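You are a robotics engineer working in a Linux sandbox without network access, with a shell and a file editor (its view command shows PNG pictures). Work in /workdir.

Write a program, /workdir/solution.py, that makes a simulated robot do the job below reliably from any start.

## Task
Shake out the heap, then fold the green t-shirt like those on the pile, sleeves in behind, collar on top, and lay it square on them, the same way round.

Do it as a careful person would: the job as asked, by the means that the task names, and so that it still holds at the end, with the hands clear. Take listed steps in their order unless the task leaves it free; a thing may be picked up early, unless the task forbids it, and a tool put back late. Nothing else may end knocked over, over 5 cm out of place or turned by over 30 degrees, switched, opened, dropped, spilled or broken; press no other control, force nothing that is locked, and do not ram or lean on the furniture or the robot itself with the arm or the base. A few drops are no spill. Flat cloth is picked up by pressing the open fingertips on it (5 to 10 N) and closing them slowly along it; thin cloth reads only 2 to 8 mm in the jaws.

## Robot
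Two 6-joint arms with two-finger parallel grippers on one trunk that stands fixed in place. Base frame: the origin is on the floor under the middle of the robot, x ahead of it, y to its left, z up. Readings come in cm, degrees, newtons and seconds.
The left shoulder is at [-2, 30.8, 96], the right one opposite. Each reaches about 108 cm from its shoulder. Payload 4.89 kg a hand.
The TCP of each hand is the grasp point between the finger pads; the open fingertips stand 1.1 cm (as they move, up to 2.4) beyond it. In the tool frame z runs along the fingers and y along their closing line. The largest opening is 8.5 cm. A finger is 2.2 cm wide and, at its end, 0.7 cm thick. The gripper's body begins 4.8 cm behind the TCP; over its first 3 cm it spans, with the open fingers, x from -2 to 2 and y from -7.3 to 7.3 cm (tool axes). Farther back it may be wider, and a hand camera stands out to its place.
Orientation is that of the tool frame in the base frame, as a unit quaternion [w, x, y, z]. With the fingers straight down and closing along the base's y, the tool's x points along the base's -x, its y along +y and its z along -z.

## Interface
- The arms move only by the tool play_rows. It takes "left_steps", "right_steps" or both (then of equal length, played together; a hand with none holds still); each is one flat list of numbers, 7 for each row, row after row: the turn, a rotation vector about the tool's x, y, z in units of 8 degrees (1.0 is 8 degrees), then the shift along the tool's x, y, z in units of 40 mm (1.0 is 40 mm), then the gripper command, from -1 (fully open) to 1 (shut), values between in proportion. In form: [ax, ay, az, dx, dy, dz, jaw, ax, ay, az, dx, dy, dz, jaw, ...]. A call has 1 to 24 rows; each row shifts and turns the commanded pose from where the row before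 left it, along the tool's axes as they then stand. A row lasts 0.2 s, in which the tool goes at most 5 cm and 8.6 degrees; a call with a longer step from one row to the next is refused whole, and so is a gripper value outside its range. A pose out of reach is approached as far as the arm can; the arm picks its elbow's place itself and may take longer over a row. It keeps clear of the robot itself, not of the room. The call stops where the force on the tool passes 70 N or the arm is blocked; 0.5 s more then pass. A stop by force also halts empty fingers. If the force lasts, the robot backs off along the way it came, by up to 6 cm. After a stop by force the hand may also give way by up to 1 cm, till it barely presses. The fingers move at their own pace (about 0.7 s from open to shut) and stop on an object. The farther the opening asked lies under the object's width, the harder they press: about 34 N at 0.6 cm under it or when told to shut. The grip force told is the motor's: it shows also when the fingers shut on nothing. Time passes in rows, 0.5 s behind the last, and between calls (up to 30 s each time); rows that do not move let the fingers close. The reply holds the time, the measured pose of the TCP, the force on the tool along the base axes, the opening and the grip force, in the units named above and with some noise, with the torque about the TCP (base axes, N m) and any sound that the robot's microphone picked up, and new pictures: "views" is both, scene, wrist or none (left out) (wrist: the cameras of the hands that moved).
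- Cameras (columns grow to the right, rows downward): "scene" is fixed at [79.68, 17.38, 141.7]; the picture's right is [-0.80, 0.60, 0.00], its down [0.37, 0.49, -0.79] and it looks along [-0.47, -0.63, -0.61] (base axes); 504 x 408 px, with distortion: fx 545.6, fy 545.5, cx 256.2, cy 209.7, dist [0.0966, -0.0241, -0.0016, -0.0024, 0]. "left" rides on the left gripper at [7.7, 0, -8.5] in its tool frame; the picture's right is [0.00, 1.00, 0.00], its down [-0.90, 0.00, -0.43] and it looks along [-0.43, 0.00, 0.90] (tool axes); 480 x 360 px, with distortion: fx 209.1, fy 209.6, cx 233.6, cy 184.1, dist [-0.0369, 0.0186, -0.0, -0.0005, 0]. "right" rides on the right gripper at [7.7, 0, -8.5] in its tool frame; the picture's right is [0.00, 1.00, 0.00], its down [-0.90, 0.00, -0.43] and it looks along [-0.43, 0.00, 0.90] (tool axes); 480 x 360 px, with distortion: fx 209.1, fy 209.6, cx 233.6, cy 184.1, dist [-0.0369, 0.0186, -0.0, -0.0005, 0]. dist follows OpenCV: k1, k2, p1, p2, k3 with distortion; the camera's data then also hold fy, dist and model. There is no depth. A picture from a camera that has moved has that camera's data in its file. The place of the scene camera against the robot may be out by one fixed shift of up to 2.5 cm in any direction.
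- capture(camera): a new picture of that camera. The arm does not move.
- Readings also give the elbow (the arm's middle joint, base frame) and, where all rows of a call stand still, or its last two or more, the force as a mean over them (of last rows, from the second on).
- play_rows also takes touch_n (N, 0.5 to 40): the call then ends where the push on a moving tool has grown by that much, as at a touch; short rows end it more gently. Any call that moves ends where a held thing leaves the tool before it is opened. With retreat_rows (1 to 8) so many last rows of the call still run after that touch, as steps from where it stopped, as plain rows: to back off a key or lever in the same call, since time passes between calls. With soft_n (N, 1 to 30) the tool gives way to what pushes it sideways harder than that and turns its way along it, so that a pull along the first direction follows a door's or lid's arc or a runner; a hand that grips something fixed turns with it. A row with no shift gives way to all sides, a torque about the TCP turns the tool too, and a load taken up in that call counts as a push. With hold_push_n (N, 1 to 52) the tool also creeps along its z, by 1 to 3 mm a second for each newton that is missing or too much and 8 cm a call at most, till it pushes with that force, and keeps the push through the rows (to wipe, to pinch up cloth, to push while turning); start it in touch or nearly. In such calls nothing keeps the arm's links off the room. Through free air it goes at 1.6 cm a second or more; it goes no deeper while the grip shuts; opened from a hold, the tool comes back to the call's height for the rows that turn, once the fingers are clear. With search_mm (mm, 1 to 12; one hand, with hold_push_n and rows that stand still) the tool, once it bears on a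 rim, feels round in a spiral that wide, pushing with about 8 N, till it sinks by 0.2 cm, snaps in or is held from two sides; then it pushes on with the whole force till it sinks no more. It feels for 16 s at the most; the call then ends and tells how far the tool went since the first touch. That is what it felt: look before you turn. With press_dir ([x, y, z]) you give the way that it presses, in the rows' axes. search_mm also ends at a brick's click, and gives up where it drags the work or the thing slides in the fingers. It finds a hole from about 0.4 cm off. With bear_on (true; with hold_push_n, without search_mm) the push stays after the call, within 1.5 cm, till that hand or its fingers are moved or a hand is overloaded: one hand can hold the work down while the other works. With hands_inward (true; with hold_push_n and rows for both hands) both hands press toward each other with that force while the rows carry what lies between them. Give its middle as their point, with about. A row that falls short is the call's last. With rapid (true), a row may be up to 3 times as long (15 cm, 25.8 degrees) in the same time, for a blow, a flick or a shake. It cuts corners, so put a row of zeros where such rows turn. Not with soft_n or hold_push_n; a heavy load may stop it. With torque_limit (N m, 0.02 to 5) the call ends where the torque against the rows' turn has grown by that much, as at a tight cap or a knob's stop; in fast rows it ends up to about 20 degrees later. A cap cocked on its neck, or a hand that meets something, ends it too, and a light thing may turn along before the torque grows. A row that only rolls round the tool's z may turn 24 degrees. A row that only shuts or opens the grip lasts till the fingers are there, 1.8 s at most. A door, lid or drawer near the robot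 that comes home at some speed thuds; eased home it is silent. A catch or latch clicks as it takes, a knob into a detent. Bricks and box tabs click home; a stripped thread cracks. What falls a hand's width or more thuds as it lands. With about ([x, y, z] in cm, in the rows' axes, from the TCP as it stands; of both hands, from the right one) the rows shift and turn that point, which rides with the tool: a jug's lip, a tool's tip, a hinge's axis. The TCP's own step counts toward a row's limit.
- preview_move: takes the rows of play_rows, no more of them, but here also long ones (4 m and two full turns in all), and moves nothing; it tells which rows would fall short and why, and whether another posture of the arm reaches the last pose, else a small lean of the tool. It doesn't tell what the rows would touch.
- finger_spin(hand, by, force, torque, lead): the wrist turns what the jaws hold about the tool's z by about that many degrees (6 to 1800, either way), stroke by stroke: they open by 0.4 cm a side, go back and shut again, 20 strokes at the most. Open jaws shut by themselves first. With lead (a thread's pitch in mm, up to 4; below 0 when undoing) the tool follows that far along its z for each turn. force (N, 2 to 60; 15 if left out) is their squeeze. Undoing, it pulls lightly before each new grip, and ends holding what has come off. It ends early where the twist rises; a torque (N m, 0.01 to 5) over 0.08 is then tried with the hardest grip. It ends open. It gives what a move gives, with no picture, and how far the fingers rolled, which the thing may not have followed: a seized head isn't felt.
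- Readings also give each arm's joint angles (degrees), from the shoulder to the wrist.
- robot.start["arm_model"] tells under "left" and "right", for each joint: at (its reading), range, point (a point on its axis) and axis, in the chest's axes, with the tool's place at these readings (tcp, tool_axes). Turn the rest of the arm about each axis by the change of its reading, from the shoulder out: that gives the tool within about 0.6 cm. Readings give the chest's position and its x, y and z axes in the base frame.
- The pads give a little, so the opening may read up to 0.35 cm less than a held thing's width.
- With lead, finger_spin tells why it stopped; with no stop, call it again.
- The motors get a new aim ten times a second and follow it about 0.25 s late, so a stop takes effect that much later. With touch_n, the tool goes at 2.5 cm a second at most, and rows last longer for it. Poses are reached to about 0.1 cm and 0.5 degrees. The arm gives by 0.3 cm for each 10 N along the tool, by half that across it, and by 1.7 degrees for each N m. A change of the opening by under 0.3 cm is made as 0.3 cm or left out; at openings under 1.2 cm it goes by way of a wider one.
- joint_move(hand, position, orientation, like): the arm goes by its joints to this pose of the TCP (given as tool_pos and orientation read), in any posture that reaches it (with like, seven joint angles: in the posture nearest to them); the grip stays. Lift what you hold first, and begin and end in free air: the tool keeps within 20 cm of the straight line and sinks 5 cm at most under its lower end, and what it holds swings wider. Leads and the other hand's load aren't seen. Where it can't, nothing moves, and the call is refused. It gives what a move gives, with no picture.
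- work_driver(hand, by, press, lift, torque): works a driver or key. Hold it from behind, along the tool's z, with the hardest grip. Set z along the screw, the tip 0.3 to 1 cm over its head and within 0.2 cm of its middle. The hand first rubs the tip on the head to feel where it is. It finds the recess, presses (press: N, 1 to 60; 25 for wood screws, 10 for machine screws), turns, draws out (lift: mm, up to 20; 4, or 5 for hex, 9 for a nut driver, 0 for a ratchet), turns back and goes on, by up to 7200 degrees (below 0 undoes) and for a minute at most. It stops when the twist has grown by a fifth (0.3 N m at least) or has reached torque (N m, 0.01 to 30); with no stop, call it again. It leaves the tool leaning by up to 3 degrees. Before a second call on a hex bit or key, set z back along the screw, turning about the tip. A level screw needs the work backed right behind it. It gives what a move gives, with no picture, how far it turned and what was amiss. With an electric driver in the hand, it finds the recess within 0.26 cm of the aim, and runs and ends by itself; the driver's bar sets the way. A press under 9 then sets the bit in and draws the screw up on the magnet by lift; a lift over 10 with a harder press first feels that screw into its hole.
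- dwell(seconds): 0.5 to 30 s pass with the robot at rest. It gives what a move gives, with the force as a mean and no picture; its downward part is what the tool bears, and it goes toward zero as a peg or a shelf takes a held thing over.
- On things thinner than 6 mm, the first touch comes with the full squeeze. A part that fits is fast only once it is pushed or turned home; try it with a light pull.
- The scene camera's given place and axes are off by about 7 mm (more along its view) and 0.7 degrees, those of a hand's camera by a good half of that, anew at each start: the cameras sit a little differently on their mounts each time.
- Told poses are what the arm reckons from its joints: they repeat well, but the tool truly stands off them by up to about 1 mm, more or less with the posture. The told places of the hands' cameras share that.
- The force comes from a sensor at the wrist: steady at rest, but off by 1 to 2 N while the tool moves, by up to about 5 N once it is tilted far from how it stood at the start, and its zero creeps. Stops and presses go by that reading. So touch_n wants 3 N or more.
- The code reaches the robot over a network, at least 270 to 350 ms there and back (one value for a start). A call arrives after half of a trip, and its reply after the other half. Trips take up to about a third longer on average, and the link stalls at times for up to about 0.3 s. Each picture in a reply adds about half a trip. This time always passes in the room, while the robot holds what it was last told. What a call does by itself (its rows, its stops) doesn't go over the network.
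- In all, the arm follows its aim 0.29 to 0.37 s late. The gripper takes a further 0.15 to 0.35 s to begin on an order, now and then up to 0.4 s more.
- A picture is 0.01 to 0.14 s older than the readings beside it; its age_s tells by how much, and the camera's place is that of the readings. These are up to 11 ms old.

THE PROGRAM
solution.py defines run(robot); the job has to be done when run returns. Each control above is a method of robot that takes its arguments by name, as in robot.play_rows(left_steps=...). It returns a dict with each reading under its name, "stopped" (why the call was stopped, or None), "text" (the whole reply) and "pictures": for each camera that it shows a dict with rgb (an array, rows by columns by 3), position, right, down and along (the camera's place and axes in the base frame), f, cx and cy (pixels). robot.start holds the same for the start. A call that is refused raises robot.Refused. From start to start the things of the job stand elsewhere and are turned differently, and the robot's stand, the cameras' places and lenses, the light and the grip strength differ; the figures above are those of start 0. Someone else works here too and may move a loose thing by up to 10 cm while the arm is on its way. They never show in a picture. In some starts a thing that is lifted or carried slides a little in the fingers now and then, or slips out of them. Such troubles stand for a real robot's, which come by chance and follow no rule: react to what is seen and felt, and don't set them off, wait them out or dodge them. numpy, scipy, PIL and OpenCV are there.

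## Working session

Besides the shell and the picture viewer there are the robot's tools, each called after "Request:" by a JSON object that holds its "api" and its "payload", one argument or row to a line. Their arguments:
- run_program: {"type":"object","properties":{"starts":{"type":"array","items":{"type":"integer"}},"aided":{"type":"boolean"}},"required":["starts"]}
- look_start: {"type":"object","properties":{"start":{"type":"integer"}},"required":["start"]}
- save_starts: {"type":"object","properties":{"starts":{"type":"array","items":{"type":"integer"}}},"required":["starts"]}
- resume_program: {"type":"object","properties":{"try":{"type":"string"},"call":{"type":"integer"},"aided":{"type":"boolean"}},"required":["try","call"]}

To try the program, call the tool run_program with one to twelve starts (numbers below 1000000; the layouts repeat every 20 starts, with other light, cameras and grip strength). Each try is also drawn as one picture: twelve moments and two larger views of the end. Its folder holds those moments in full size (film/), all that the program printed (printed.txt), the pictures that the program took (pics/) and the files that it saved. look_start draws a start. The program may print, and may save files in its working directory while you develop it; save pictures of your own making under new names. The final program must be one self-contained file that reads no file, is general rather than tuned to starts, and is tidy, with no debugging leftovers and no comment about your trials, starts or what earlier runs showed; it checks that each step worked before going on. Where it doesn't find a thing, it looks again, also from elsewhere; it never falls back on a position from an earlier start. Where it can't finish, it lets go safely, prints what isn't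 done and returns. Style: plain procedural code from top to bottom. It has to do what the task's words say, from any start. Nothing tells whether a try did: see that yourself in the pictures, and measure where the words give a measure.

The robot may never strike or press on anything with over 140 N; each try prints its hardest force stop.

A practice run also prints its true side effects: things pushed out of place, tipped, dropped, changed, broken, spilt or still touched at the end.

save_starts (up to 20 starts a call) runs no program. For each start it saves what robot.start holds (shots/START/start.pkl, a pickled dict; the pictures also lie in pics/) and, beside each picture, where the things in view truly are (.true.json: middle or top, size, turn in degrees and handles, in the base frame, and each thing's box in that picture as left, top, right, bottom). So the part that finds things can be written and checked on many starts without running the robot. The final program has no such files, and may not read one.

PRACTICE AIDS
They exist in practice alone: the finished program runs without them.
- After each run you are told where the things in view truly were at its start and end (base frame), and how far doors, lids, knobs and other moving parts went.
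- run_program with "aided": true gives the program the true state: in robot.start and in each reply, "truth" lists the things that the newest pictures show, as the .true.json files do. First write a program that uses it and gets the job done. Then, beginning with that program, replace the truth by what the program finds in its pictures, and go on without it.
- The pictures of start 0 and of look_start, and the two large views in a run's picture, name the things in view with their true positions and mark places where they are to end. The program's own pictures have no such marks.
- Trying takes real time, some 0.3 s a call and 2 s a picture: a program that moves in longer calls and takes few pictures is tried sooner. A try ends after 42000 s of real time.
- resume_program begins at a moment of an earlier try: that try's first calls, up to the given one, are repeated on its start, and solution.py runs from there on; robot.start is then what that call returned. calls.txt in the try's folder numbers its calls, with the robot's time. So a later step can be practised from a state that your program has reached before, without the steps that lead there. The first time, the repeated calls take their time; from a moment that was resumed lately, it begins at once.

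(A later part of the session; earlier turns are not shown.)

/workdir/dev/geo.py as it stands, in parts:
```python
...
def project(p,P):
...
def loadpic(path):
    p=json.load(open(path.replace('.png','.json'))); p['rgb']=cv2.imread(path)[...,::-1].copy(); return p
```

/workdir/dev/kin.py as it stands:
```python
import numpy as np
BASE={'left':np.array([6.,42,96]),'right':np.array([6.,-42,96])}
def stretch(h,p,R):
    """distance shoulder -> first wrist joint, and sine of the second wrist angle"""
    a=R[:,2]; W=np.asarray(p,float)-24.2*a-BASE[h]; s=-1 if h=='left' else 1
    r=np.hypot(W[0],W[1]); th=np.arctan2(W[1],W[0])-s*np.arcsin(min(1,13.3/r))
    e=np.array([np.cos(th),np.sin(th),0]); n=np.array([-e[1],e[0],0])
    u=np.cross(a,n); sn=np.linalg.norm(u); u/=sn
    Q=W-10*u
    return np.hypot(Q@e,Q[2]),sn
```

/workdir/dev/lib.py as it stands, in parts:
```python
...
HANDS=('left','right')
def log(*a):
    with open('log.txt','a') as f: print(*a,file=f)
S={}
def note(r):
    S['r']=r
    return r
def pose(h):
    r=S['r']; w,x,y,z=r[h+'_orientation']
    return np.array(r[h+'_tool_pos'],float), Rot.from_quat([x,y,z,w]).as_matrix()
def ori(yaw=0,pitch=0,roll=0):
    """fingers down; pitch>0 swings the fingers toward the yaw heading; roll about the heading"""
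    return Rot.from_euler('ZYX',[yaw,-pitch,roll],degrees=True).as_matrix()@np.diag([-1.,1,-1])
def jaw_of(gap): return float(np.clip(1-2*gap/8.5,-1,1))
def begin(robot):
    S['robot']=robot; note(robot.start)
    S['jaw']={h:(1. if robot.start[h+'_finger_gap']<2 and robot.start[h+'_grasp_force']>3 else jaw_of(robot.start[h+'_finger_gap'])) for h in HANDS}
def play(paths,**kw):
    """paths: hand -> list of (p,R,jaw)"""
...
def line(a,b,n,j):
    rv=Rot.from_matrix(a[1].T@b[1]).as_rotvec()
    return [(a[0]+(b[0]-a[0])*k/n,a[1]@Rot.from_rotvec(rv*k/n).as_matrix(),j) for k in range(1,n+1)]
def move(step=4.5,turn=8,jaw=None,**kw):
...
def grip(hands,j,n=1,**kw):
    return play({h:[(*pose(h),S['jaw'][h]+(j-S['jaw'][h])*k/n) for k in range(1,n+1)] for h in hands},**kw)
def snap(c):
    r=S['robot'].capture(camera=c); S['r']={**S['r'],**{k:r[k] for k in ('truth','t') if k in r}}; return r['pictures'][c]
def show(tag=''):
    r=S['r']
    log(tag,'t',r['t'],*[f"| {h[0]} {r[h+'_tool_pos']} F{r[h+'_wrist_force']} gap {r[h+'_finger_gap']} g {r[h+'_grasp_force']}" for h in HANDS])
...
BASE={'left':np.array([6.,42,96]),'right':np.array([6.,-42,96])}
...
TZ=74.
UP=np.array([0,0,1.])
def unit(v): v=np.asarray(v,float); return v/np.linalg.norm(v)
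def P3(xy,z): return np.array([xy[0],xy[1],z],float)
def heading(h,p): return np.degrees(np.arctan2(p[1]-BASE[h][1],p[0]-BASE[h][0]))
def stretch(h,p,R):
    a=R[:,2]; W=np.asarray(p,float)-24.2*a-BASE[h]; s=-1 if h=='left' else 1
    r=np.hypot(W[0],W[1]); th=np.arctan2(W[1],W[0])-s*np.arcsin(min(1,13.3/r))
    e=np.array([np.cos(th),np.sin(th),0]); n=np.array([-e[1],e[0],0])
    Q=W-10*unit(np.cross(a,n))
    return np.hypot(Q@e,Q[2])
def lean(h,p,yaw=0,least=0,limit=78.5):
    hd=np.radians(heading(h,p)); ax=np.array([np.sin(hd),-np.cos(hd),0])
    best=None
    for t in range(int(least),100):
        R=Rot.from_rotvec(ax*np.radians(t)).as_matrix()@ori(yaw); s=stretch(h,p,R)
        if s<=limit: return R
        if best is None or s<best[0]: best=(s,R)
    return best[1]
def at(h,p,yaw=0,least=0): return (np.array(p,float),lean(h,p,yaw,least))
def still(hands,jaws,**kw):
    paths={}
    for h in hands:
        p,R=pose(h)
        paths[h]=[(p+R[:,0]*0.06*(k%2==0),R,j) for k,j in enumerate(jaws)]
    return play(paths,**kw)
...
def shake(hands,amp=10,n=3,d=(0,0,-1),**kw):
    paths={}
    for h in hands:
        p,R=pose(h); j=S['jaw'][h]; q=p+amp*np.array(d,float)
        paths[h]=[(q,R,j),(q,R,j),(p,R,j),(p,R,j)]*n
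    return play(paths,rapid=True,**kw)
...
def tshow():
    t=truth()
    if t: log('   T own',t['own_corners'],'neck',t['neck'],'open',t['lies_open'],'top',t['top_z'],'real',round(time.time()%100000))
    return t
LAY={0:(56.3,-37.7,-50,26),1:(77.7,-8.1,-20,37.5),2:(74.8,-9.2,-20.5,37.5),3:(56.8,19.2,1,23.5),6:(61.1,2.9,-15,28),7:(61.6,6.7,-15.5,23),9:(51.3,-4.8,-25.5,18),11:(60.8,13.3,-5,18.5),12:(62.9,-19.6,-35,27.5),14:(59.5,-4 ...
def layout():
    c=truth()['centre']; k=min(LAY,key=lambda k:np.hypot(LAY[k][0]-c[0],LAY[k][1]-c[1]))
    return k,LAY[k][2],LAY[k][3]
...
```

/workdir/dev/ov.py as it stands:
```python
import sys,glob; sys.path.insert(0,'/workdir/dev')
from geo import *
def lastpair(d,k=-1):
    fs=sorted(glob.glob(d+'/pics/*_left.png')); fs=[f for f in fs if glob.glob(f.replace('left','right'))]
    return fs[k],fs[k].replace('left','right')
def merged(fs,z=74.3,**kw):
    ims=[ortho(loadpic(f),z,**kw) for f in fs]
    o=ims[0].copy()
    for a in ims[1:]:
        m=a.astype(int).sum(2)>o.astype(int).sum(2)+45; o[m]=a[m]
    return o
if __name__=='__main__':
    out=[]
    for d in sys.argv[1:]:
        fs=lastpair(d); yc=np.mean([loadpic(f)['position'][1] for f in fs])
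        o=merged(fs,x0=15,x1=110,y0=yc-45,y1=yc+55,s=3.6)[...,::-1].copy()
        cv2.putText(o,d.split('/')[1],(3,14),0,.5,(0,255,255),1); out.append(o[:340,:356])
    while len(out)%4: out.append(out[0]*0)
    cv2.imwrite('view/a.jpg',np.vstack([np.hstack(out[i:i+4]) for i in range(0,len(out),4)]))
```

View /workdir/view/a.jpg

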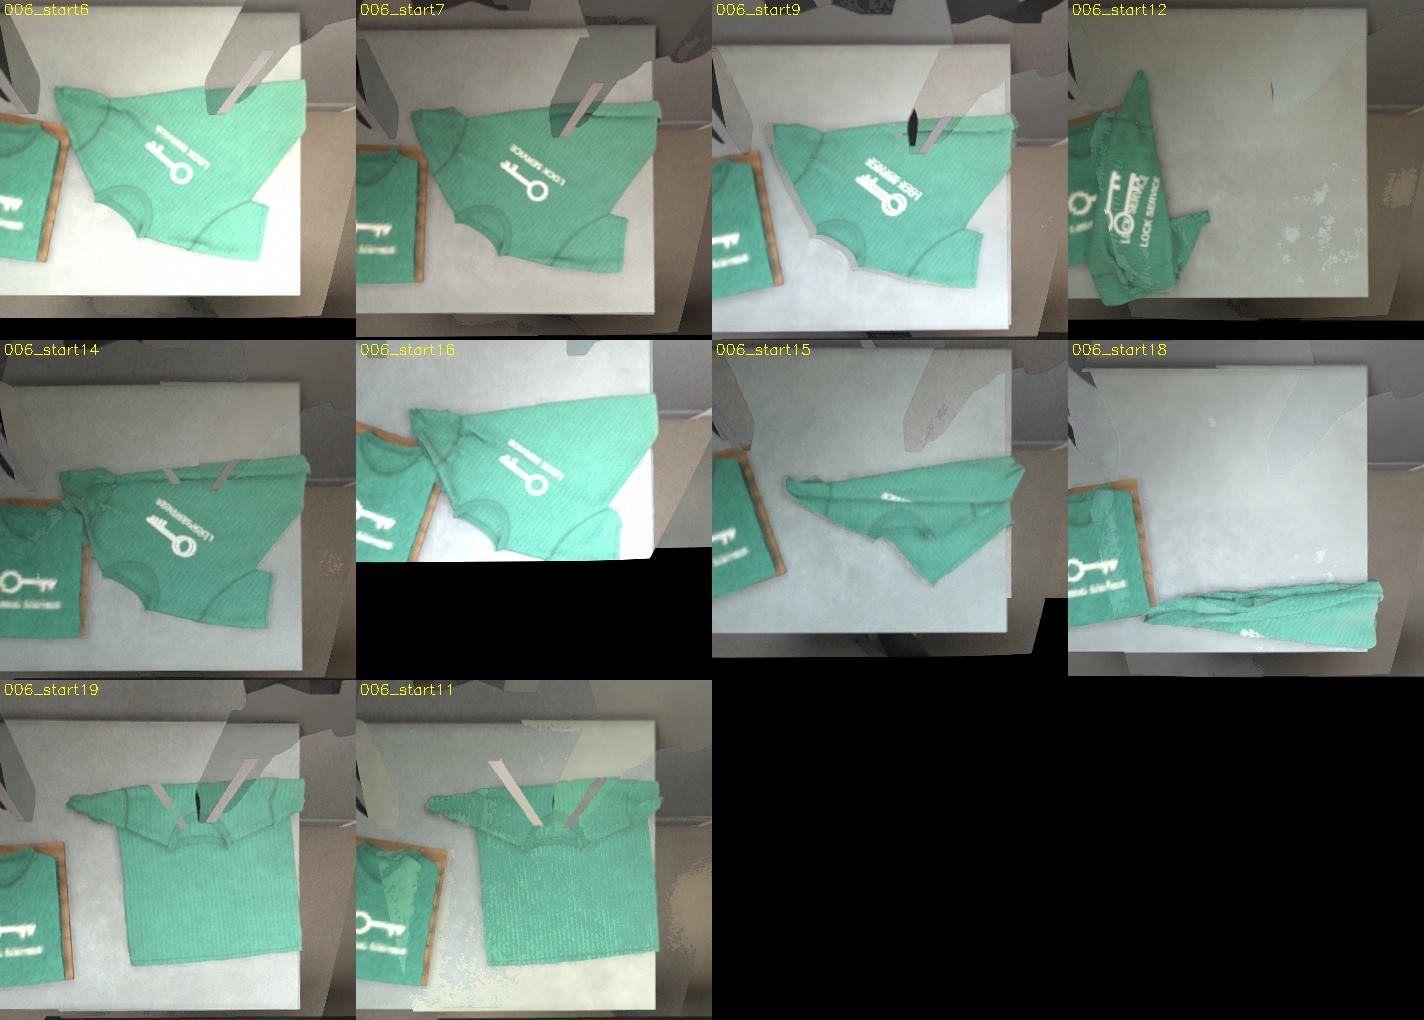

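```bash
cd /workdir; python3 - <<'EOF'
import sys; sys.path.insert(0,'dev')
from ov import *
outs=[]
for s,S1,S2,N,cam in ((7,(78.1,52.7),(34.8,-2.5),(45.7,33.2),0),(9,(74.0,42.5),(30.3,-12.6),(41.5,23.0),0)):
    p=loadpic(lastpair(f'runs/006_start{s}')[cam])
    S1,S2,N=map(np.array,(S1,S2,N))
    ev=(S2-S1)/np.linalg.norm(S2-S1); eu=np.array([-ev[1],ev[0]]); 
    if (N-S2)@eu<0: eu=-eu
    sc=9; V,U=np.meshgrid(np.arange(-38,40,1/sc),np.arange(8,-70,-1/sc))
    P=N+V[...,None]*ev+U[...,None]*eu
    uv=project(p,np.c_[P.reshape(-1,2),np.full(V.size,74.3)]).astype(np.float32).reshape(*V.shape,2)
    im=cv2.remap(p['rgb'],uv[...,0],uv[...,1],cv2.INTER_CUBIC)[...,::-1].copy()
    for v in range(-30,40,10): cv2.line(im,((v+38)*sc,0),((v+38)*sc,900),(0,0,255),1); cv2.putText(im,str(v),((v+38)*sc+2,12),0,.4,(0,0,255))
    for u in range(0,-70,-10): cv2.line(im,(0,(8-u)*sc),(900,(8-u)*sc),(0,0,255),1); cv2.putText(im,str(u),(2,(8-u)*sc-2),0,.4,(0,0,255))
    outs.append(im)
cv2.imwrite('view/a.jpg',np.hstack(outs))
EOF
grep -h -A1 -E "^laid|^shaken" runs/006_start{7,9,19}/log.txt | cut -c1-170; cat runs/006_start7/calls.txt | tr '\n' ';'; cat runs/006_start9/calls.txt | tr '\n' ';'
```

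```text
shaken t 34.9 | l [54.95, 48.8, 137.93] F[1.8, -0.9, -0.5] gap 0.41 g 21.0 | r [54.92, -23.86, 138.08] F[0.2, 2.3, 0.6] gap 0.24 g 21.1
   T own [[53.7, -23.6, 136.7], [58.5, 4.7, 109.8], [57.1, 49.1, 136.6], [56.4, -2.1, 91.7]] neck [54.8, 33.4, 103.5] open 0.11 top 141.6 real 82734
laid t 42.9 | l [77.71, 48.78, 81.06] F[-0.7, -0.3, -0.1] gap 0.41 g 20.8 | r [77.65, -23.71, 81.04] F[-0.2, 1.2, -0.2] gap 0.24 g 21.0
   T own [[75.8, -23.7, 80.7], [55.9, 4.9, 74.1], [78.5, 48.9, 78.6], [34.8, -2.5, 74.4]] neck [45.7, 33.2, 74.2] open 0.66 top 83.9 real 82857
--
shaken t 34.6 | l [55.04, 39.42, 137.94] F[-1.6, -2.5, 0.8] gap 0.41 g 36.0 | r [55.07, -34.08, 138.22] F[-1.6, 1.1, -0.3] gap 0.24 g 35.8
   T own [[54.1, -34.0, 136.6], [58.4, -5.7, 109.1], [57.8, 39.5, 136.8], [56.1, -12.0, 91.6]] neck [56.2, 23.4, 103.3] open 0.11 top 141.3 real 82749
laid t 43.0 | l [72.63, 39.43, 81.04] F[-1.5, -0.5, 0.5] gap 0.41 g 36.3 | r [72.69, -34.4, 81.01] F[-0.5, 1.9, -0.1] gap 0.24 g 36.5
   T own [[70.9, -34.4, 80.4], [49.7, -5.3, 74.1], [74.1, 39.6, 78.4], [30.3, -12.6, 74.2]] neck [41.5, 23.0, 74.4] open 0.64 top 83.4 real 82885
--
shaken t 38.3 | l [54.92, 46.63, 138.08] F[-1.1, -2.1, -1.1] gap 0.43 g 20.9 | r [54.99, -19.74, 137.85] F[-3.6, 2.8, 0.7] gap 0.28 g 8.9
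   T own [[57.2, -13.7, 93.5], [54.5, 31.4, 89.2], [56.9, 46.9, 136.6], [56.4, -19.0, 135.7]] neck [55.8, 13.5, 123.0] open 0.11 top 140.8 real 82823
laid t 47.1 | l [75.75, 46.6, 80.98] F[-0.9, -1.7, -0.5] gap 0.43 g 21.0 | r [75.79, -19.7, 81.05] F[-0.7, 1.8, -0.8] gap 0.28 g 8.3
   T own [[35.4, -14.9, 74.2], [30.4, 31.4, 74.2], [76.3, 46.7, 78.6], [75.7, -19.7, 78.4]] neck [64.5, 13.3, 74.6] open 0.65 top 83.9 real 82975
1 1.8 s play_rows;2 4.4 s play_rows;3 6.3 s play_rows;4 10.4 s play_rows;5 16.1 s play_rows;6 17.3 s play_rows;7 20.4 s play_rows;8 21.7 s dwell;9 22.0 s capture;10 22.4 s capture;11 24.3 s play_rows;12 26.4 s play_rows;13 28.4 s play_rows;14 32.4 s play_rows;15 34.9 s play_rows;16 41.0 s play_rows;17 42.9 s play_rows;18 46.2 s play_rows;19 48.9 s play_rows;1 1.6 s play_rows;2 4.1 s play_rows;3 6.1 s play_rows;4 9.6 s play_rows;5 15.5 s play_rows;6 19.1 s play_rows;7 20.6 s dwell;8 20.9 s capture;9 21.4 s capture;10 23.4 s play_rows;11 25.5 s play_rows;12 27.9 s play_rows;13 32.0 s play_rows;14 34.6 s play_rows;15 40.9 s play_rows;16 43.0 s play_rows;17 46.4 s play_rows;18 49.1 s play_rows;
```

View /workdir/view/a.jpg

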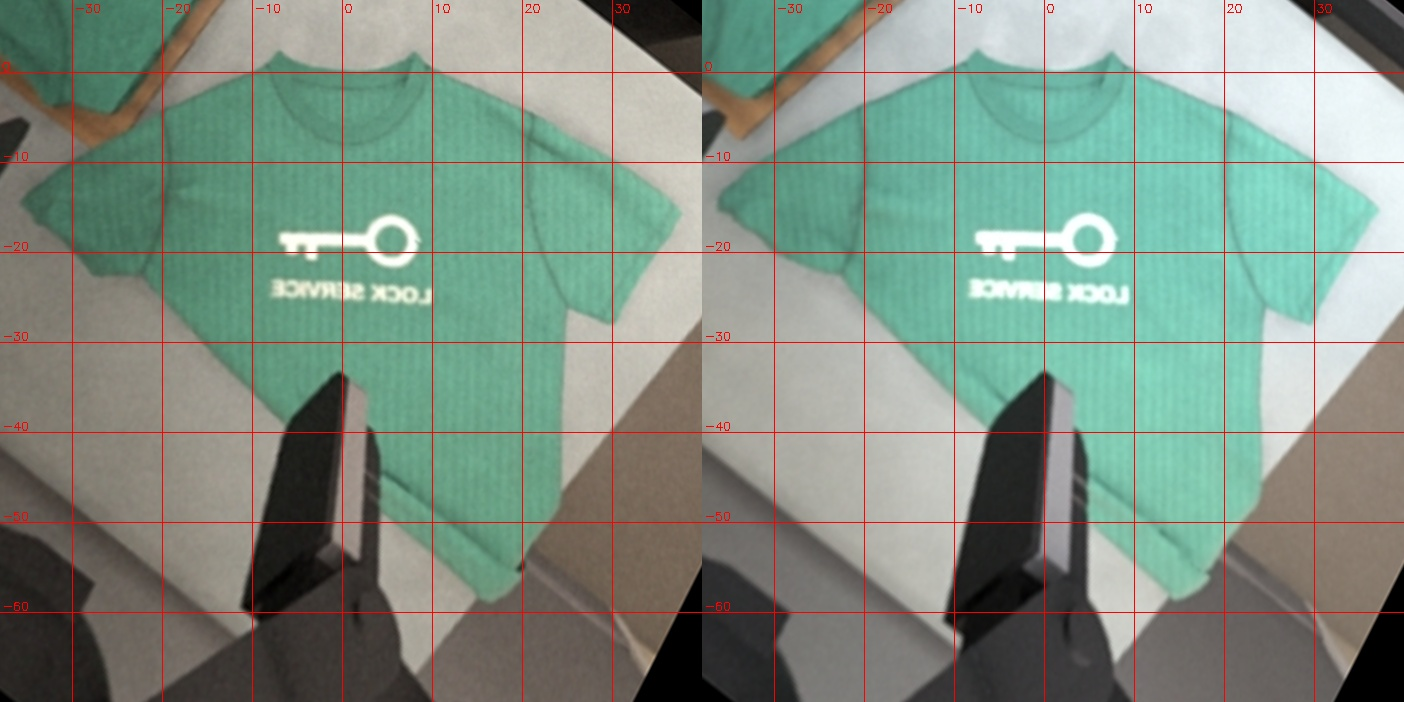

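```bash
cd /workdir; cat >> dev/lib.py <<'EOF'
def ang(v): return np.degrees(np.arctan2(v[1],v[0]))
def wrap(a,c=0,per=360): return (a-c+per/2)%per-per/2+c
def yaw_close(c,near=0): return wrap(ang(c)-90,near,180)
def rigid(A,B):
    A=np.array(A,float);B=np.array(B,float);a=A-A.mean(0);b=B-B.mean(0)
    U,_,Vt=np.linalg.svd(b.T@a); M=U@Vt
    return M,B.mean(0)-M@A.mean(0)
def pinch(goals,gap=4.5,z=TZ,push=7,mode=0):
    hs=list(goals)
    move(**{h:[at(h,P3(g[0],z+14),g[1]),at(h,P3(g[0],z+3.3),g[1])] for h,g in goals.items()},jaw=jaw_of(gap))
    still(hs,[jaw_of(gap)]*5+([jaw_of(gap*.6),1,1] if mode==0 else [1,1]),hold_push_n=push)
    show('pinched')
def release(hands,gap=3,rise=10,back=(0,0,0),**kw):
    paths={}
    for h in hands:
        p,R=pose(h); j=jaw_of(gap)
        paths[h]=[(p-R[:,2]*z,R,j) for z in (0,.3,1,2.5,5,8)]
    return play(paths,**kw)
def yaw_of(h):
    R=pose(h)[1]; a=R[:,2]; ax=np.cross(a,-UP); s=np.linalg.norm(ax)
    Q=(Rot.from_rotvec(ax/s*np.arctan2(s,-a[2])).as_matrix() if s>1e-6 else np.eye(3))@R
    return ang(Q[:,1])-90
def carry(ways,step=3.5,least=0,**kw):
    """ways: hand -> list of (xy,z,yaw)"""
    return move(**{h:[at(h,P3(xy,z),yaw,least) for xy,z,yaw in w] for h,w in ways.items()},step=step,**kw)
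def pile_truth():
    P=[t for t in S['r'].get('truth',[]) if t['name'].startswith('folded')]
    if P:
        t=max(P,key=lambda t:t['centre'][2]); S['pile']=(np.array(t['centre'][:2]),t['yaw']+90)
    return S.get('pile')
def look(xy,tag='',z=120):
    g={}
    for h,s in (('left',1),('right',-1)):
        p=np.array([xy[0]+2,xy[1]+s*20,z])
        while stretch(h,p,ori(0,-15))>79: p[:2]+=unit(BASE[h][:2]-p[:2])
        g[h]=(p,ori(0,-15))
    move(**g,jaw=-1,views='wrist'); show('look '+tag); pile_truth(); return tshow()
EOF
cat > dev/e5.py <<'EOF'
def run(robot):
    begin(robot); T=tshow(); k,yr,xn=layout()
    second,cross,mode={6:('conv','two',0),7:('conv','one',0),9:('conv','two',1),14:('conv','two',0),19:('conv','one',1),18:('conv','two',0),
        15:('page','one',0),11:('page','one',1),16:('page','two',0),3:('page','two',0),12:('page','two',1)}[k]
    c=np.array(T['centre']); tip=np.array(T['own_corners'][2])
    g=tip[:2]+unit((c-tip)[:2])*1.5
    yc=yr+28
    move(right=at('right',[45,min(-35,yr-10),110]),left=([50,yr+60,118],ori(0,-15)),views='wrist'); pile_truth()
    pinch({'left':(g,0)},mode=mode)
    top=np.array([62,max(yc,5),171.]); hd=heading('left',top); hr=heading('right',top)
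    u=np.array([np.cos(np.radians(hr)),np.sin(np.radians(hr)),0])
    move(left=[at('left',P3(g,95)),at('left',[60,yc,130]),(top,ori(hd,80))],right=[pose('right'),pose('right'),(P3(top-u*28,108),ori(hr,45))]); show('high')
    shake(['left'],amp=14,n=2)
    note(robot.dwell(seconds=.5)); snap('right'); T=tshow()
    q=np.array(T['own_corners'])[0]+UP*1.5
    Rg=ori(hr,62)
    move(right=(q-Rg[:,2]*14,Rg),jaw=-1,views='wrist'); T=tshow()
    q=np.array(T['own_corners'])[0]+UP*1.5
    move(right=(q+Rg[:,2]*.5,Rg),step=3,jaw=-1)
    grip(['right'],1); show('air grasp')
    d=np.linalg.norm(pose('left')[0]-pose('right')[0]); log('d',d)
    yd=yr+24
    mid0=(pose('left')[0]+pose('right')[0])/2; mid1=np.array([52,yd,132.])
    L=[];Rr=[]
    for f in (1/3,2/3,1):
        a=np.radians(90*(1-f)); m=mid0+(mid1-mid0)*f; v=np.array([0,np.cos(a),np.sin(a)])*(d/2-(1 if f==1 else 3))
        L.append(at('left',m+v,hd*(1-f),least=80-40*f)); Rr.append(at('right',m-v,hr*(1-f),least=70-30*f))
    move(left=L,right=Rr); show('spread')
    shake(HANDS,amp=10,n=1)
    x0=xn+8; hang=47
    prof=[(x0,TZ+hang+2),(x0+hang*.35,TZ+hang*.68),(x0+hang*.7,TZ+hang*.36),(x0+hang*.95,TZ+10)]
    carry({h:[((x,yd+s*(d/2-1)),z,0) for x,z in prof] for h,s in (('left',1),('right',-1))}); show('laid')
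    release(['left']); move(left=([xn+32,yr+30,118],ori(0,-15)) if stretch('left',[xn+32,yr+30,118],ori(0,-15))<79 else at('left',[xn+26,yr+34,118]),jaw=-1,views='wrist'); T=tshow(); pile_truth()
    own=np.array(T['own_corners'])[:,:2]; N=np.array(T['neck'])[:2]
    ev=own[3]-N; a=np.radians(20.75); ev=unit([ev[0]*np.cos(a)-ev[1]*np.sin(a),ev[0]*np.sin(a)+ev[1]*np.cos(a)]); ev2=unit(Rot.from_euler('z',-41.5,degrees=True).apply([*ev,0])[:2])
    if np.dot(ev2,unit(own[3]-own[2]))>np.dot(ev,unit(own[3]-own[2])): ev=ev2
    eu=np.array([-ev[1],ev[0]]); eu*=np.sign(eu@(N-own[3]))
    gS=N+35*ev-16.3*eu
    yS=wrap(ang(ev),0,360); log('yaw ev',yS)
    # the jaws close along ev, which must end along +x
    y0=wrap(yS+90,-45,180); y1=y0-yS; log('y0,y1',y0,y1)
    pinch({'left':(gS,y0)},mode=mode)
    pc,pa=S['pile']; pa=np.radians(pa)
    edge=min((pc[1]-14.3/np.cos(pa)+(x-pc[0])*np.tan(pa)) for x in (xn+22,xn+44))
    yN=max(edge-3,yr+62.5); log('room',edge-yr,'neck y',yN-yr)
    yL=yN-16.3; yR=yL-49; X0=xn+1.5
    pr=pose('right')[0]; yr0=yaw_of('right')
    carry({'left':[(gS,TZ+25,y0),((gS+[xn+25,yL])/2,TZ+55,(y0+y1)/2),((xn+22,yL),TZ+76,y1)],'right':[(pr[:2],TZ+22,0),((pr[:2]+[xn+22,yR])/2,TZ+48,0),((xn+22,yR),TZ+64,0)]},step=4.5); show('side hold')
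    shake(HANDS,amp=-10,n=1,views='both'); tshow()
    wl=[];wr=[]
    for s,z in ((0,75),(12,61),(25,48),(38,35),(51.3,22),(58,17)):
        wl.append(((X0+s,yL),TZ+2.3+z-2,y1)); wr.append(((X0+min(s,55),yR),TZ+2.3+max(z-2-12,5),0))
    carry({'left':wl,'right':wr},views='both'); show('laid far'); tshow()
    Xf=X0+51.3
    carry({'left':[((Xf,yL),TZ+20,y1),((Xf-12,yL),TZ+13,y1),((Xf-20,yL),TZ+4,y1)],'right':[((Xf,yR),TZ+9,0),((Xf-4.5,yR),TZ+7,0),((Xf-8,yR),TZ+4,0)]},step=2.5)
    release(HANDS)
    T=look((xn+30,yr+30),'far fold')
    def frame(T,idx):
        own=np.array(T['own_corners'])[:,:2]; N=np.array(T['neck'])[:2]
        M,o=rigid([(-35.1,-13.3),(-23.3,-65.4),(0,0)],[own[2],own[1],N]); 
        log('frame',o,ang(M[:,1]),'local',np.round((own-o)@M,1).tolist(),np.round((N-o)@M,1))
        return M,o
    M,o=frame(T,0); W=lambda v,u:o+M@np.array([v,u])
    yv=wrap(ang(M[:,0])+90,0,180); yu=wrap(ang(M[:,1])+90,0,180)
    yl=wrap(yv,-90,180); yrr=wrap(yv,90,180)
    def arc(v0,vf,u,yaw,zs=4):
        r=abs(v0-vf); s=np.sign(vf-v0)
        return [(W(vf-s*r*np.cos(t),u),TZ+2.5+max(r*.85*np.sin(t),0)+(zs-2.5)*t/np.pi,yaw) for t in np.radians([30,60,90,120,150])]+[(W(vf+s*(r-1),u),TZ+zs,yaw)]
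    def on_table(v,u):
        while W(v,u)[1]<yr+1.5: u+=.25
        return u
    if second=='conv':
        uh=on_table(-22.5,-63.5)
        pinch({'left':(W(-35,-16.3),yl),'right':(W(-22.5,uh),yrr)},mode=mode)
        carry({'left':arc(-35,-14.3,-16.3,yl),'right':arc(-22.5,-14.3,uh,yrr)},step=2.5); release(HANDS)
        T=look((xn+35,yr+30),'near fold'); own=np.array(T['own_corners'])[:,:2]; log(' local',np.round((own-o)@M,1).tolist(),np.round((np.array(T['neck'][:2])-o)@M,1))
        uh=on_table(0,-64); r=-35-uh
        def carc(v): return [(W(v,-35-r*np.cos(t)),TZ+2.5+r*.75*np.sin(t)+1.5*t/np.pi,yu) for t in np.radians([25,55,90,125,155])]+[(W(v,-35+r-1.5),TZ+4.5,yu)]
        if cross=='two':
            pinch({'left':(W(11.5,uh),yu),'right':(W(-11.5,uh),yu)},mode=mode)
            carry({'left':carc(11.5),'right':carc(-11.5)},step=3); release(HANDS)
        else:
            pinch({'left':(W(0,uh),yu)},mode=mode)
            carry({'left':carc(0)},step=3); release(['left'])
        T=look((xn+35,yr+40),'cross fold'); own=np.array(T['own_corners'])[:,:2]; log(' local',np.round((own-o)@M,1).tolist(),np.round((np.array(T['neck'][:2])-o)@M,1))
        gp=W(0,-33.5); front=-M[:,1]
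    else:
        ua=-7; ub=on_table(13,-62)
        yl2=wrap(yv,-90,180); 
        pinch({'left':(W(13,ua),yl),'right':(W(13,ub),yrr)},mode=mode)
        sh=max(0,xn+2-W(-42.9,-35)[0])
        def page(u,yaw):
            w=[(W(13-27.3*(1-np.cos(t)),u),TZ+2.5+27.3*np.sin(t),yaw) for t in np.radians([25,50])]
            w+=[(W(-14.3+sh+27.3*np.cos(t),u),TZ+2.5+26*np.sin(t),yaw) for t in np.radians([50,90,120,150])]
            return w+[(W(-14.3+sh-26.5,u),TZ+4,yaw)]
        carry({'left':page(ua,yl),'right':page(ub,yrr)},step=3); release(HANDS)
        T=look((xn+22,yr+30),'page'); own=np.array(T['own_corners'])[:,:2]; log(' local',np.round((own-o)@M,1).tolist(),np.round((np.array(T['neck'][:2])-o)@M,1))
        o=np.array(T['neck'][:2]); gp=W(0,-35); front=M[:,1]
        if cross=='two':
            pinch({'left':(W(11.5,-35),yu),'right':(W(-11.5,-35),yu)},mode=mode,gap=5.5)
            prof=[(0,-35,15),(4,-35,30),(8,-30,42),(8,-12,41),(8,-12,37),(8,-24,25),(8,-36,13),(8,-47,4.5)]
            carry({h:[(W(s*11.5+dv,u),TZ+z,yu) for dv,u,z in prof] for h,s in (('left',1),('right',-1))},step=3); release(HANDS)
            T=look((xn+25,yr+30),'cross fold')
            o=np.array(T['neck'][:2]); gp=W(0,-33.5)
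    pc,pa=S['pile']; e=np.array([np.cos(np.radians(pa)),np.sin(np.radians(pa))])
    turn=wrap(ang(e)-ang(front)); y0=wrap(yu,-turn/2,180); y1=y0+turn
    move(right=at('right',[45,-40,115]))
    pinch({'left':(gp,y0)},mode=mode,gap=5.5)
    PZ=78.8
    carry({'left':[(gp+M[:,1]*10*(cross=='two' or second=='conv'),TZ+16,y0),(gp+M[:,1]*24*(cross=='two' or second=='conv'),TZ+36,y0),(gp+M[:,1]*28*(cross=='two' or second=='conv'),TZ+48,y0)]},views='both')
    carry({'left':[(pc+e*21,PZ+41,y1)]},views='both'); snap('right'); tshow()
    carry({'left':[(pc+e*s,PZ+z,y1) for s,z in ((21,37.5),(9,27),(-3,16),(-12,8),(-17,4.2))]},step=2.5,views='both'); show('placed')
    release(['left'])
    move(left=(P3(pc,108),ori(0,-20)) if stretch('left',P3(pc,108),ori(0,-20))<79 else at('left',P3(pc-[10,0],108)),jaw=-1,views='both'); tshow()
EOF
cat dev/lib.py dev/e5.py > solution.py; python3 -c "import solution"
```

```text
(no output)
```

```bash
cd /workdir; python3 - <<'EOF'
s=open('dev/e5.py').read()
a=s.index("    ev=own[3]-N; a=np"); b=s.index("    pinch({'left':(gS,y0)}")
s=s[:a]+"""    M,o=rigid([(35.1,-13.3),(0,0)]*5+[(-35.1,-13.3)],[own[3],N]*5+[own[2]]); ev=M[:,0]
    gS=o+M@[35,-16.3]
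    yS=ang(ev); y1=-90; y0=y1-wrap(180-yS); log('y0,y1',y0,y1)
"""+s[b:]
s=s.replace("at('right',m-v,hr*(1-f),least","at('right',m-v,hr*(1-f)+yH*f,least").replace("    yd=yr+24\n","    yd=yr+24; yH=90*(k in (9,19,11,12,14,3))\n")
s=s.replace("((x,yd+s*(d/2-1)),z,0)","((x,yd+s*(d/2-1)),z,yH*(s<0))")
s=s.replace("[(pr[:2],TZ+22,0),((pr[:2]+[xn+22,yR])/2,TZ+48,0),((xn+22,yR),TZ+64,0)]","[(pr[:2],TZ+22,yH),((pr[:2]+[xn+22,yR])/2,TZ+48,yH),((xn+22,yR),TZ+64,yH)]")
s=s.replace("max(z-2-12,5),0))","max(z-2-12,5),yH))").replace("[((Xf,yR),TZ+9,0),((Xf-4.5,yR),TZ+7,0),((Xf-8,yR),TZ+4,0)]","[((Xf,yR),TZ+9,yH),((Xf-4.5,yR),TZ+7,yH),((Xf-8,yR),TZ+4,yH)]")
open('dev/e5.py','w').write(s)
EOF
cat > dev/mock.py <<'EOF'
import sys,pickle,numpy as np,json,os,importlib.util
from scipy.spatial.transform import Rotation as Rot
sys.path.insert(0,'/workdir/dev')
from kin import stretch,BASE
class Refused(Exception): pass
class Mock:
    Refused=Refused
    def __init__(s,k,truthf=None):
        s.start=pickle.load(open(f'/workdir/shots/{k}/start.pkl','rb')); s.r=dict(s.start); s.t=0; s.n=0; s.truthf=truthf; s.k=k
        s.P={}
        for h in BASE:
            w,x,y,z=s.r[h+'_orientation']; s.P[h]=[np.array(s.r[h+'_tool_pos']),Rot.from_quat([x,y,z,w]).as_matrix()]
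        if truthf: s.start['truth']=truthf(s)
        s.j6={h:0 for h in BASE}
    def reply(s):
        r=dict(s.r); s.n+=1; s.t+=.9; r['t']=round(s.t,1)
        for h in BASE:
            r[h+'_tool_pos']=np.round(s.P[h][0],2).tolist(); x,y,z,w=Rot.from_matrix(s.P[h][1]).as_quat(); r[h+'_orientation']=[w,x,y,z]
        if s.truthf: r['truth']=s.truthf(s)
        return r
    def play_rows(s,left_steps=None,right_steps=None,rapid=False,**kw):
        warn={}
        st={h:np.reshape(v,(-1,7)) for h,v in (('left',left_steps),('right',right_steps)) if v is not None}
        n={len(v) for v in st.values()}; assert len(n)==1; n=n.pop(); assert 1<=n<=24
        for i in range(n):
            for h,rows in st.items():
                row=rows[i]; m=3 if rapid else 1
                assert np.linalg.norm(row[3:6])*4<=5*m and np.linalg.norm(row[:3])*8<=8.6*m and abs(row[6])<=1,row
                p,R=s.P[h]; p=p+R@row[3:6]*4; R=R@Rot.from_rotvec(row[:3]*8,degrees=True).as_matrix(); s.P[h]=[p,R]
                d,sn=stretch(h,p,R); W=p-24.2*R[:,2]-BASE[h]; r=np.hypot(*W[:2])
                if d>81.3: warn[h+' far']=(round(d,1),np.round(p))
                if d<24 or r<17: warn[h+' near']=(round(d,1),round(r),np.round(p))
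                if sn<.35: warn[h+' sing']=(round(sn,2),np.round(p))
                th=np.arctan2(W[1],W[0])-(-1 if h=='left' else 1)*np.arcsin(min(1,13.3/r)); nn=np.array([-np.sin(th),np.cos(th),0]); u=np.cross(R[:,2],nn)
                j=np.degrees(np.arctan2(-u@R[:,1],-u@R[:,0])); 
                if abs(j)>170 or abs(j-s.j6[h])>180: warn[h+' j6']=(round(j),np.round(p))
                s.j6[h]=j
            dd=np.linalg.norm(s.P['left'][0]-s.P['right'][0])
            if dd<18: warn['close']=round(dd)
        s.t+=.2*n
        if warn: print('  start',s.k,'call',s.n+1,'line',[f.lineno for f in __import__('traceback').extract_stack() if f.name=='run'],warn)
        return s.reply()
    def dwell(s,seconds): s.t+=seconds; return s.reply()
    def capture(s,camera): return {'pictures':s.start['pictures'],**({'truth':s.truthf(s)} if s.truthf else {})}
def load():
    sp=importlib.util.spec_from_file_location('sol','/workdir/solution.py'); m=importlib.util.module_from_spec(sp); sp.loader.exec_module(m); return m
EOF
cat > dev/m5.py <<'EOF'
from mock import *
os.makedirs('/tmp/m',exist_ok=True); os.chdir('/tmp/m')
for k in (6,7,9,14,19,18,15,11,16,3,12):
    m=load(); _,_,yr,xn=m.LAY[k]
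    T0=[t for t in json.load(open(f'/workdir/shots/{k}/pics/000_left.true.json'))['things'] if 'neck' in t][0]
    def tf(s):
        T=dict(T0)
        if s.n>=4: p=s.P['left'][0]; T['own_corners']=[p-[0,8,77]]*4
        if s.n>=12: T['own_corners']=[[xn+53,yr-5,74],[xn+33,yr+16,74],[xn+55,yr+63,74],[xn+12,yr+8,74]]; T['neck']=[xn+22.7,yr+44,74]
        if s.n>=21: T['own_corners']=[[xn+43,yr-2,74],[xn+15,yr-2,74],[xn+3,yr+50,74],[xn+32,yr+50,74]]; T['neck']=[xn+38,yr+63,74]
        return [T,{'name':'folded','centre':[xn+27,yr+77,77.8],'yaw':-80}]
    r=Mock(k,tf); m.run(r); print(k,'t',round(r.t),r.n)
EOF
cat dev/lib.py dev/e5.py > solution.py; python3 dev/m5.py
```

```text
  start 6 call 18 line [216] {'left far': (np.float64(88.0), array([ 50.,  31., 160.])), 'right far': (np.float64(85.3), array([ 50., -18., 148.]))}
  start 6 call 24 line [241] {'left near': (np.float64(14.6), 27, array([31., 32., 77.]))}
  start 6 call 25 line [241] {'left near': (np.float64(14.6), 27, array([31., 32., 77.]))}
  start 6 call 26 line [242] {'left near': (np.float64(23.6), 31, array([35., 32., 87.]))}Traceback (most recent call last):
  File "/workdir/dev/m5.py", line 12, in <module>
    r=Mock(k,tf); m.run(r); print(k,'t',round(r.t),r.n)
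                  ~~~~~^^^
  File "/workdir/solution.py", line 243, in run
    T=look((xn+35,yr+30),'near fold'); own=np.array(T['own_corners'])[:,:2]; log(' local',np.round((own-o)@M,1).tolist(),np.round((np.array(T['neck'][:2])-o)@M,1))
  File "/workdir/solution.py", line 169, in look
    while stretch(h,p,ori(0,-15))>79: p[:2]+=unit(BASE[h][:2]-p[:2])
                                      ^^^^^^^^^^^^^^^^^^^^^^^^^^^^^^
numpy._core._exceptions._UFuncOutputCastingError: Cannot cast ufunc 'add' output from dtype('float64') to dtype('int64') with casting rule 'same_kind'
```

```bash
cd /workdir; python3 - <<'EOF'
s=open('dev/lib.py').read()
s=s.replace("p=np.array([xy[0]+2,xy[1]+s*20,z])","p=np.array([xy[0]+2,xy[1]+s*20,z],float)")
s=s.replace("""    best=None
    for t in range(int(least),100):""","""    best=None
    if least==0 and stretch(h,p,ori(yaw))<26:
        for t in range(0,-45,-1):
            R=Rot.from_rotvec(ax*np.radians(t)).as_matrix()@ori(yaw)
            if stretch(h,p,R)>=26: break
        return R
    for t in range(int(least),100):""")
open('dev/lib.py','w').write(s)
s=open('dev/e5.py').read()
s=s.replace("k,yr,xn=layout()","k,yr,xn=layout(); xn=max(xn,29)").replace("shake(HANDS,amp=-10,n=1,views='both')","shake(HANDS,amp=6,d=(1,0,0),n=1,views='both')")
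open('dev/e5.py','w').write(s)
EOF
sed -i 's/_,_,yr,xn=m.LAY\[k\]/_,_,yr,xn=m.LAY[k]; xn0=xn; xn=max(xn,29)/; s/\[xn+27,yr+77/[xn0+27,yr+77/' dev/m5.py; sed -i 's/call.,s.n+1,/c'"'"',s.n+1,/; s/,warn)$/,str(warn).replace("np.float64","").replace("array",""))/' dev/mock.py
cat dev/lib.py dev/e5.py > solution.py; python3 dev/m5.py
```

```text
6 t 135 43
7 t 134 43
9 t 134 43
14 t 135 43
19 t 133 43
18 t 135 43
15 t 116 37
  start 11 c 18 line [221] {'right far': ((81.3), ([ 57.,  -8., 138.]))}
11 t 116 37
  start 16 c 18 line [221] {'right far': ((81.9), ([ 67., -18., 138.]))}
16 t 138 43
  start 3 c 32 line [274] {'right far': ((84.0), ([ 64.,  52., 111.]))}
  start 3 c 33 line [274] {'right far': ((82.2), ([ 64.,  50., 109.]))}
3 t 138 43
12 t 136 43
```

Request:
{"api": "run_program", "payload": {
  "starts": [6,7,9,14,19,18,15,11,16,3,12],
  "aided": true
}}

```text
start 6: the program crashed; ended at 54 s after 18 calls; force stops 0; side effects: crew tee is still touched; picture: runs/007_start6/film.png
truly, at the start (base frame, cm): green t-shirt middle [61.1, 2.9, 78.1], its own corners (two of the hem, then the upper outer ends) [[74.0, 0.6, 74.3], [59.1, 0.7, 74.2], [72.3, 11.7, 74.1], [68.4, -5.1, 74.1]], the middle of its top edge [48.6, 7.5, 74.8], 13% lying open
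truly, at the end (base frame, cm): green t-shirt middle [70.7, 7.3, 75.1], its own corners (two of the hem, then the upper outer ends) [[79.7, -27.5, 83.4], [62.7, -0.7, 74.1], [77.4, 42.4, 76.0], [40.0, -6.5, 74.1]], the middle of its top edge [53.5, 28.0, 74.4], 64% lying open
Traceback (most recent call last):
  File "solution.py", line 215, in run
    pc,pa=S['pile']; pa=np.radians(pa)
          ~^^^^^^^^
KeyError: 'pile'

start 7: the program ran to its end; ended at 164 s after 45 calls; force stops 1, the hardest at 104 N; side effects: none; picture: runs/007_start7/film.png
truly, at the start (base frame, cm): green t-shirt middle [61.6, 6.7, 78.1], its own corners (two of the hem, then the upper outer ends) [[74.7, 8.5, 74.3], [60.4, 4.0, 74.2], [69.7, 18.5, 74.2], [71.1, 1.3, 74.1]], the middle of its top edge [48.4, 7.2, 74.8], 13% lying open
truly, at the end (base frame, cm): green t-shirt middle [60.8, 13.7, 78.3], its own corners (two of the hem, then the upper outer ends) [[72.9, 8.7, 74.3], [55.9, 16.9, 74.2], [71.8, 16.0, 77.1], [49.1, 9.3, 74.1]], the middle of its top edge [63.2, 22.1, 75.2], 14% lying open; folded green t-shirt middle [51.3, 64.1, 77.8], turned -91.0 degrees; shirt board middle [51.8, 64.3, 74.4], turned -92.0 degrees

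start 9: the program crashed; ended at 54 s after 17 calls; force stops 0; side effects: crew tee is still touched; picture: runs/007_start9/film.png
truly, at the start (base frame, cm): green t-shirt middle [51.3, -4.8, 78.1], its own corners (two of the hem, then the upper outer ends) [[63.8, -8.9, 74.3], [49.0, -6.7, 74.2], [63.7, 2.3, 74.1], [57.4, -13.8, 74.1]], the middle of its top edge [39.6, 1.5, 74.8], 13% lying open
truly, at the end (base frame, cm): green t-shirt middle [68.0, -0.7, 75.0], its own corners (two of the hem, then the upper outer ends) [[81.6, -39.6, 81.9], [57.5, -10.3, 74.1], [83.8, 36.8, 74.7], [38.7, -14.7, 75.5]], the middle of its top edge [50.6, 19.6, 74.2], 66% lying open
Traceback (most recent call last):
  File "solution.py", line 215, in run
    pc,pa=S['pile']; pa=np.radians(pa)
          ~^^^^^^^^
KeyError: 'pile'

start 14: the program ran to its end; ended at 172 s after 45 calls; force stops 0; side effects: none; picture: runs/007_start14/film.png
truly, at the start (base frame, cm): green t-shirt middle [59.5, -4.2, 78.1], its own corners (two of the hem, then the upper outer ends) [[72.5, -6.7, 74.3], [57.5, -6.3, 74.2], [71.0, 4.3, 74.1], [66.7, -12.4, 74.1]], the middle of its top edge [47.2, 0.7, 74.8], 13% lying open
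truly, at the end (base frame, cm): green t-shirt middle [52.2, 46.8, 80.1], its own corners (two of the hem, then the upper outer ends) [[44.5, 41.8, 82.0], [55.9, 47.3, 81.0], [66.5, 37.6, 74.5], [57.6, 51.5, 79.6]], the middle of its top edge [68.4, 46.2, 74.2], 26% lying open; folded green t-shirt middle [46.9, 49.2, 77.8], turned -91.0 degrees; folded green t-shirt middle [47.2, 49.5, 75.9], turned -93.0 degrees; shirt board middle [47.4, 49.3, 74.4], turned -92.0 degrees

start 19: the program ran to its end; ended at 158 s after 45 calls; force stops 0; side effects: none; picture: runs/007_start19/film.png
truly, at the start (base frame, cm): green t-shirt middle [58.2, -0.6, 78.1], its own corners (two of the hem, then the upper outer ends) [[71.1, 2.3, 74.3], [57.2, -3.4, 74.2], [65.3, 11.8, 74.2], [68.0, -5.2, 74.1]], the middle of its top edge [45.0, -1.1, 74.8], 13% lying open
truly, at the end (base frame, cm): green t-shirt middle [45.5, 63.0, 81.1], its own corners (two of the hem, then the upper outer ends) [[59.7, 71.9, 79.1], [61.8, 62.5, 79.7], [66.2, 58.2, 80.4], [45.1, 65.4, 79.0]], the middle of its top edge [54.5, 59.8, 79.0], 22% lying open; folded green t-shirt middle [44.2, 64.1, 77.8], turned -85.0 degrees; folded green t-shirt middle [44.5, 64.6, 75.9], turned -86.0 degrees; shirt board middle [44.7, 64.4, 74.4], turned -86.0 degrees

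start 18: the program ran to its end; ended at 169 s after 44 calls; force stops 0; side effects: none; picture: runs/007_start18/film.png
truly, at the start (base frame, cm): green t-shirt middle [64.5, -12.3, 78.1], its own corners (two of the hem, then the upper outer ends) [[76.7, -17.2, 74.3], [62.1, -14.0, 74.2], [77.4, -6.1, 74.2], [70.0, -21.6, 74.1]], the middle of its top edge [53.3, -5.1, 74.8], 13% lying open
truly, at the end (base frame, cm): green t-shirt middle [52.0, 46.6, 80.9], its own corners (two of the hem, then the upper outer ends) [[45.8, 32.9, 79.2], [65.5, 37.9, 80.5], [72.5, 49.4, 78.7], [64.4, 59.2, 81.4]], the middle of its top edge [64.3, 45.2, 79.0], 25% lying open; folded green t-shirt middle [50.4, 46.6, 77.8], turned -80.0 degrees; folded green t-shirt middle [50.7, 47.1, 75.9], turned -82.0 degrees; shirt board middle [50.9, 46.9, 74.4], turned -81.0 degrees

start 15: the program crashed; ended at 61 s after 18 calls; force stops 0; side effects: crew tee is still touched; picture: runs/007_start15/film.png
truly, at the start (base frame, cm): green t-shirt middle [63.3, 7.2, 78.1], its own corners (two of the hem, then the upper outer ends) [[76.2, 4.9, 74.3], [61.3, 5.0, 74.2], [74.5, 16.0, 74.2], [70.6, -0.8, 74.1]], the middle of its top edge [50.8, 11.8, 74.8], 13% lying open
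truly, at the end (base frame, cm): green t-shirt middle [69.0, 8.2, 74.8], its own corners (two of the hem, then the upper outer ends) [[80.9, -28.5, 82.1], [60.1, 0.2, 74.1], [84.8, 45.7, 75.1], [39.2, -5.8, 75.6]], the middle of its top edge [51.0, 28.8, 74.2], 70% lying open
Traceback (most recent call last):
  File "solution.py", line 215, in run
    pc,pa=S['pile']; pa=np.radians(pa)
          ~^^^^^^^^
KeyError: 'pile'

start 11: the program ran to its end; ended at 140 s after 39 calls; force stops 0; side effects: none; picture: runs/007_start11/film.png
truly, at the start (base frame, cm): green t-shirt middle [60.8, 13.3, 78.1], its own corners (two of the hem, then the upper outer ends) [[73.5, 16.9, 74.3], [59.9, 10.5, 74.2], [67.2, 26.1, 74.2], [70.8, 9.2, 74.1]], the middle of its top edge [47.5, 12.2, 74.8], 13% lying open
truly, at the end (base frame, cm): green t-shirt middle [51.9, 62.2, 80.4], its own corners (two of the hem, then the upper outer ends) [[66.1, 55.8, 80.9], [49.2, 66.7, 81.2], [50.5, 63.4, 78.9], [48.9, 52.5, 74.4]], the middle of its top edge [63.4, 57.0, 78.6], 18% lying open; folded green t-shirt middle [45.7, 70.2, 77.8], turned -98.0 degrees; folded green t-shirt middle [46.1, 70.5, 75.9], turned -100.0 degrees; shirt board middle [46.3, 70.3, 74.4], turned -99.0 degrees

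start 16: the program crashed; ended at 59 s after 18 calls; force stops 0; side effects: crew tee is still touched; picture: runs/007_start16/film.png
truly, at the start (base frame, cm): green t-shirt middle [71.1, -1.0, 78.1], its own corners (two of the hem, then the upper outer ends) [[84.0, 1.4, 74.3], [70.0, -3.7, 74.2], [78.6, 11.2, 74.1], [80.7, -5.9, 74.1]], the middle of its top edge [57.8, -1.0, 74.8], 13% lying open
truly, at the end (base frame, cm): green t-shirt middle [78.5, 8.5, 74.9], its own corners (two of the hem, then the upper outer ends) [[90.6, -28.2, 82.4], [68.9, 0.0, 74.2], [93.3, 45.8, 74.5], [48.8, -5.8, 75.5]], the middle of its top edge [60.1, 29.0, 74.2], 69% lying open
Traceback (most recent call last):
  File "solution.py", line 215, in run
    pc,pa=S['pile']; pa=np.radians(pa)
          ~^^^^^^^^
KeyError: 'pile'

start 3: the program ran to its end; ended at 171 s after 46 calls; force stops 0; side effects: none; picture: runs/007_start3/film.png
truly, at the start (base frame, cm): green t-shirt middle [56.8, 19.2, 78.1], its own corners (two of the hem, then the upper outer ends) [[68.8, 13.9, 74.3], [54.3, 17.6, 74.2], [69.8, 25.0, 74.1], [61.9, 9.7, 74.1]], the middle of its top edge [45.8, 26.8, 74.8], 13% lying open; folded green t-shirt middle [49.7, 80.0, 77.8], turned -77.0 degrees
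truly, at the end (base frame, cm): green t-shirt middle [72.7, 22.4, 75.4], its own corners (two of the hem, then the upper outer ends) [[79.6, 22.6, 74.2], [58.0, 23.8, 74.9], [54.4, 31.5, 74.2], [73.5, 37.7, 76.6]], the middle of its top edge [72.1, 28.9, 74.2], 36% lying open; folded green t-shirt middle [49.7, 80.0, 77.8], turned -77.0 degrees; folded green t-shirt middle [49.9, 80.5, 75.9], turned -79.0 degrees; shirt board middle [50.1, 80.3, 74.4], turned -78.0 degrees

start 12: the program ran to its end; ended at 170 s after 45 calls; force stops 0; side effects: none; picture: runs/007_start12/film.png
truly, at the start (base frame, cm): green t-shirt middle [62.9, -19.6, 78.1], its own corners (two of the hem, then the upper outer ends) [[76.1, -20.2, 74.3], [61.3, -22.0, 74.2], [73.0, -9.4, 74.1], [71.2, -26.6, 74.1]], the middle of its top edge [50.0, -16.6, 74.8], 13% lying open
truly, at the end (base frame, cm): green t-shirt middle [60.1, -18.7, 76.7], its own corners (two of the hem, then the upper outer ends) [[46.3, -18.7, 76.5], [68.8, -18.4, 74.3], [49.3, -11.6, 74.2], [63.0, -8.9, 77.4]], the middle of its top edge [62.4, -6.9, 74.3], 25% lying open; folded green t-shirt middle [59.1, 38.8, 77.8], turned -73.0 degrees; folded green t-shirt middle [59.4, 39.2, 75.9], turned -74.0 degrees; shirt board middle [59.6, 39.1, 74.4], turned -73.0 degrees
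```

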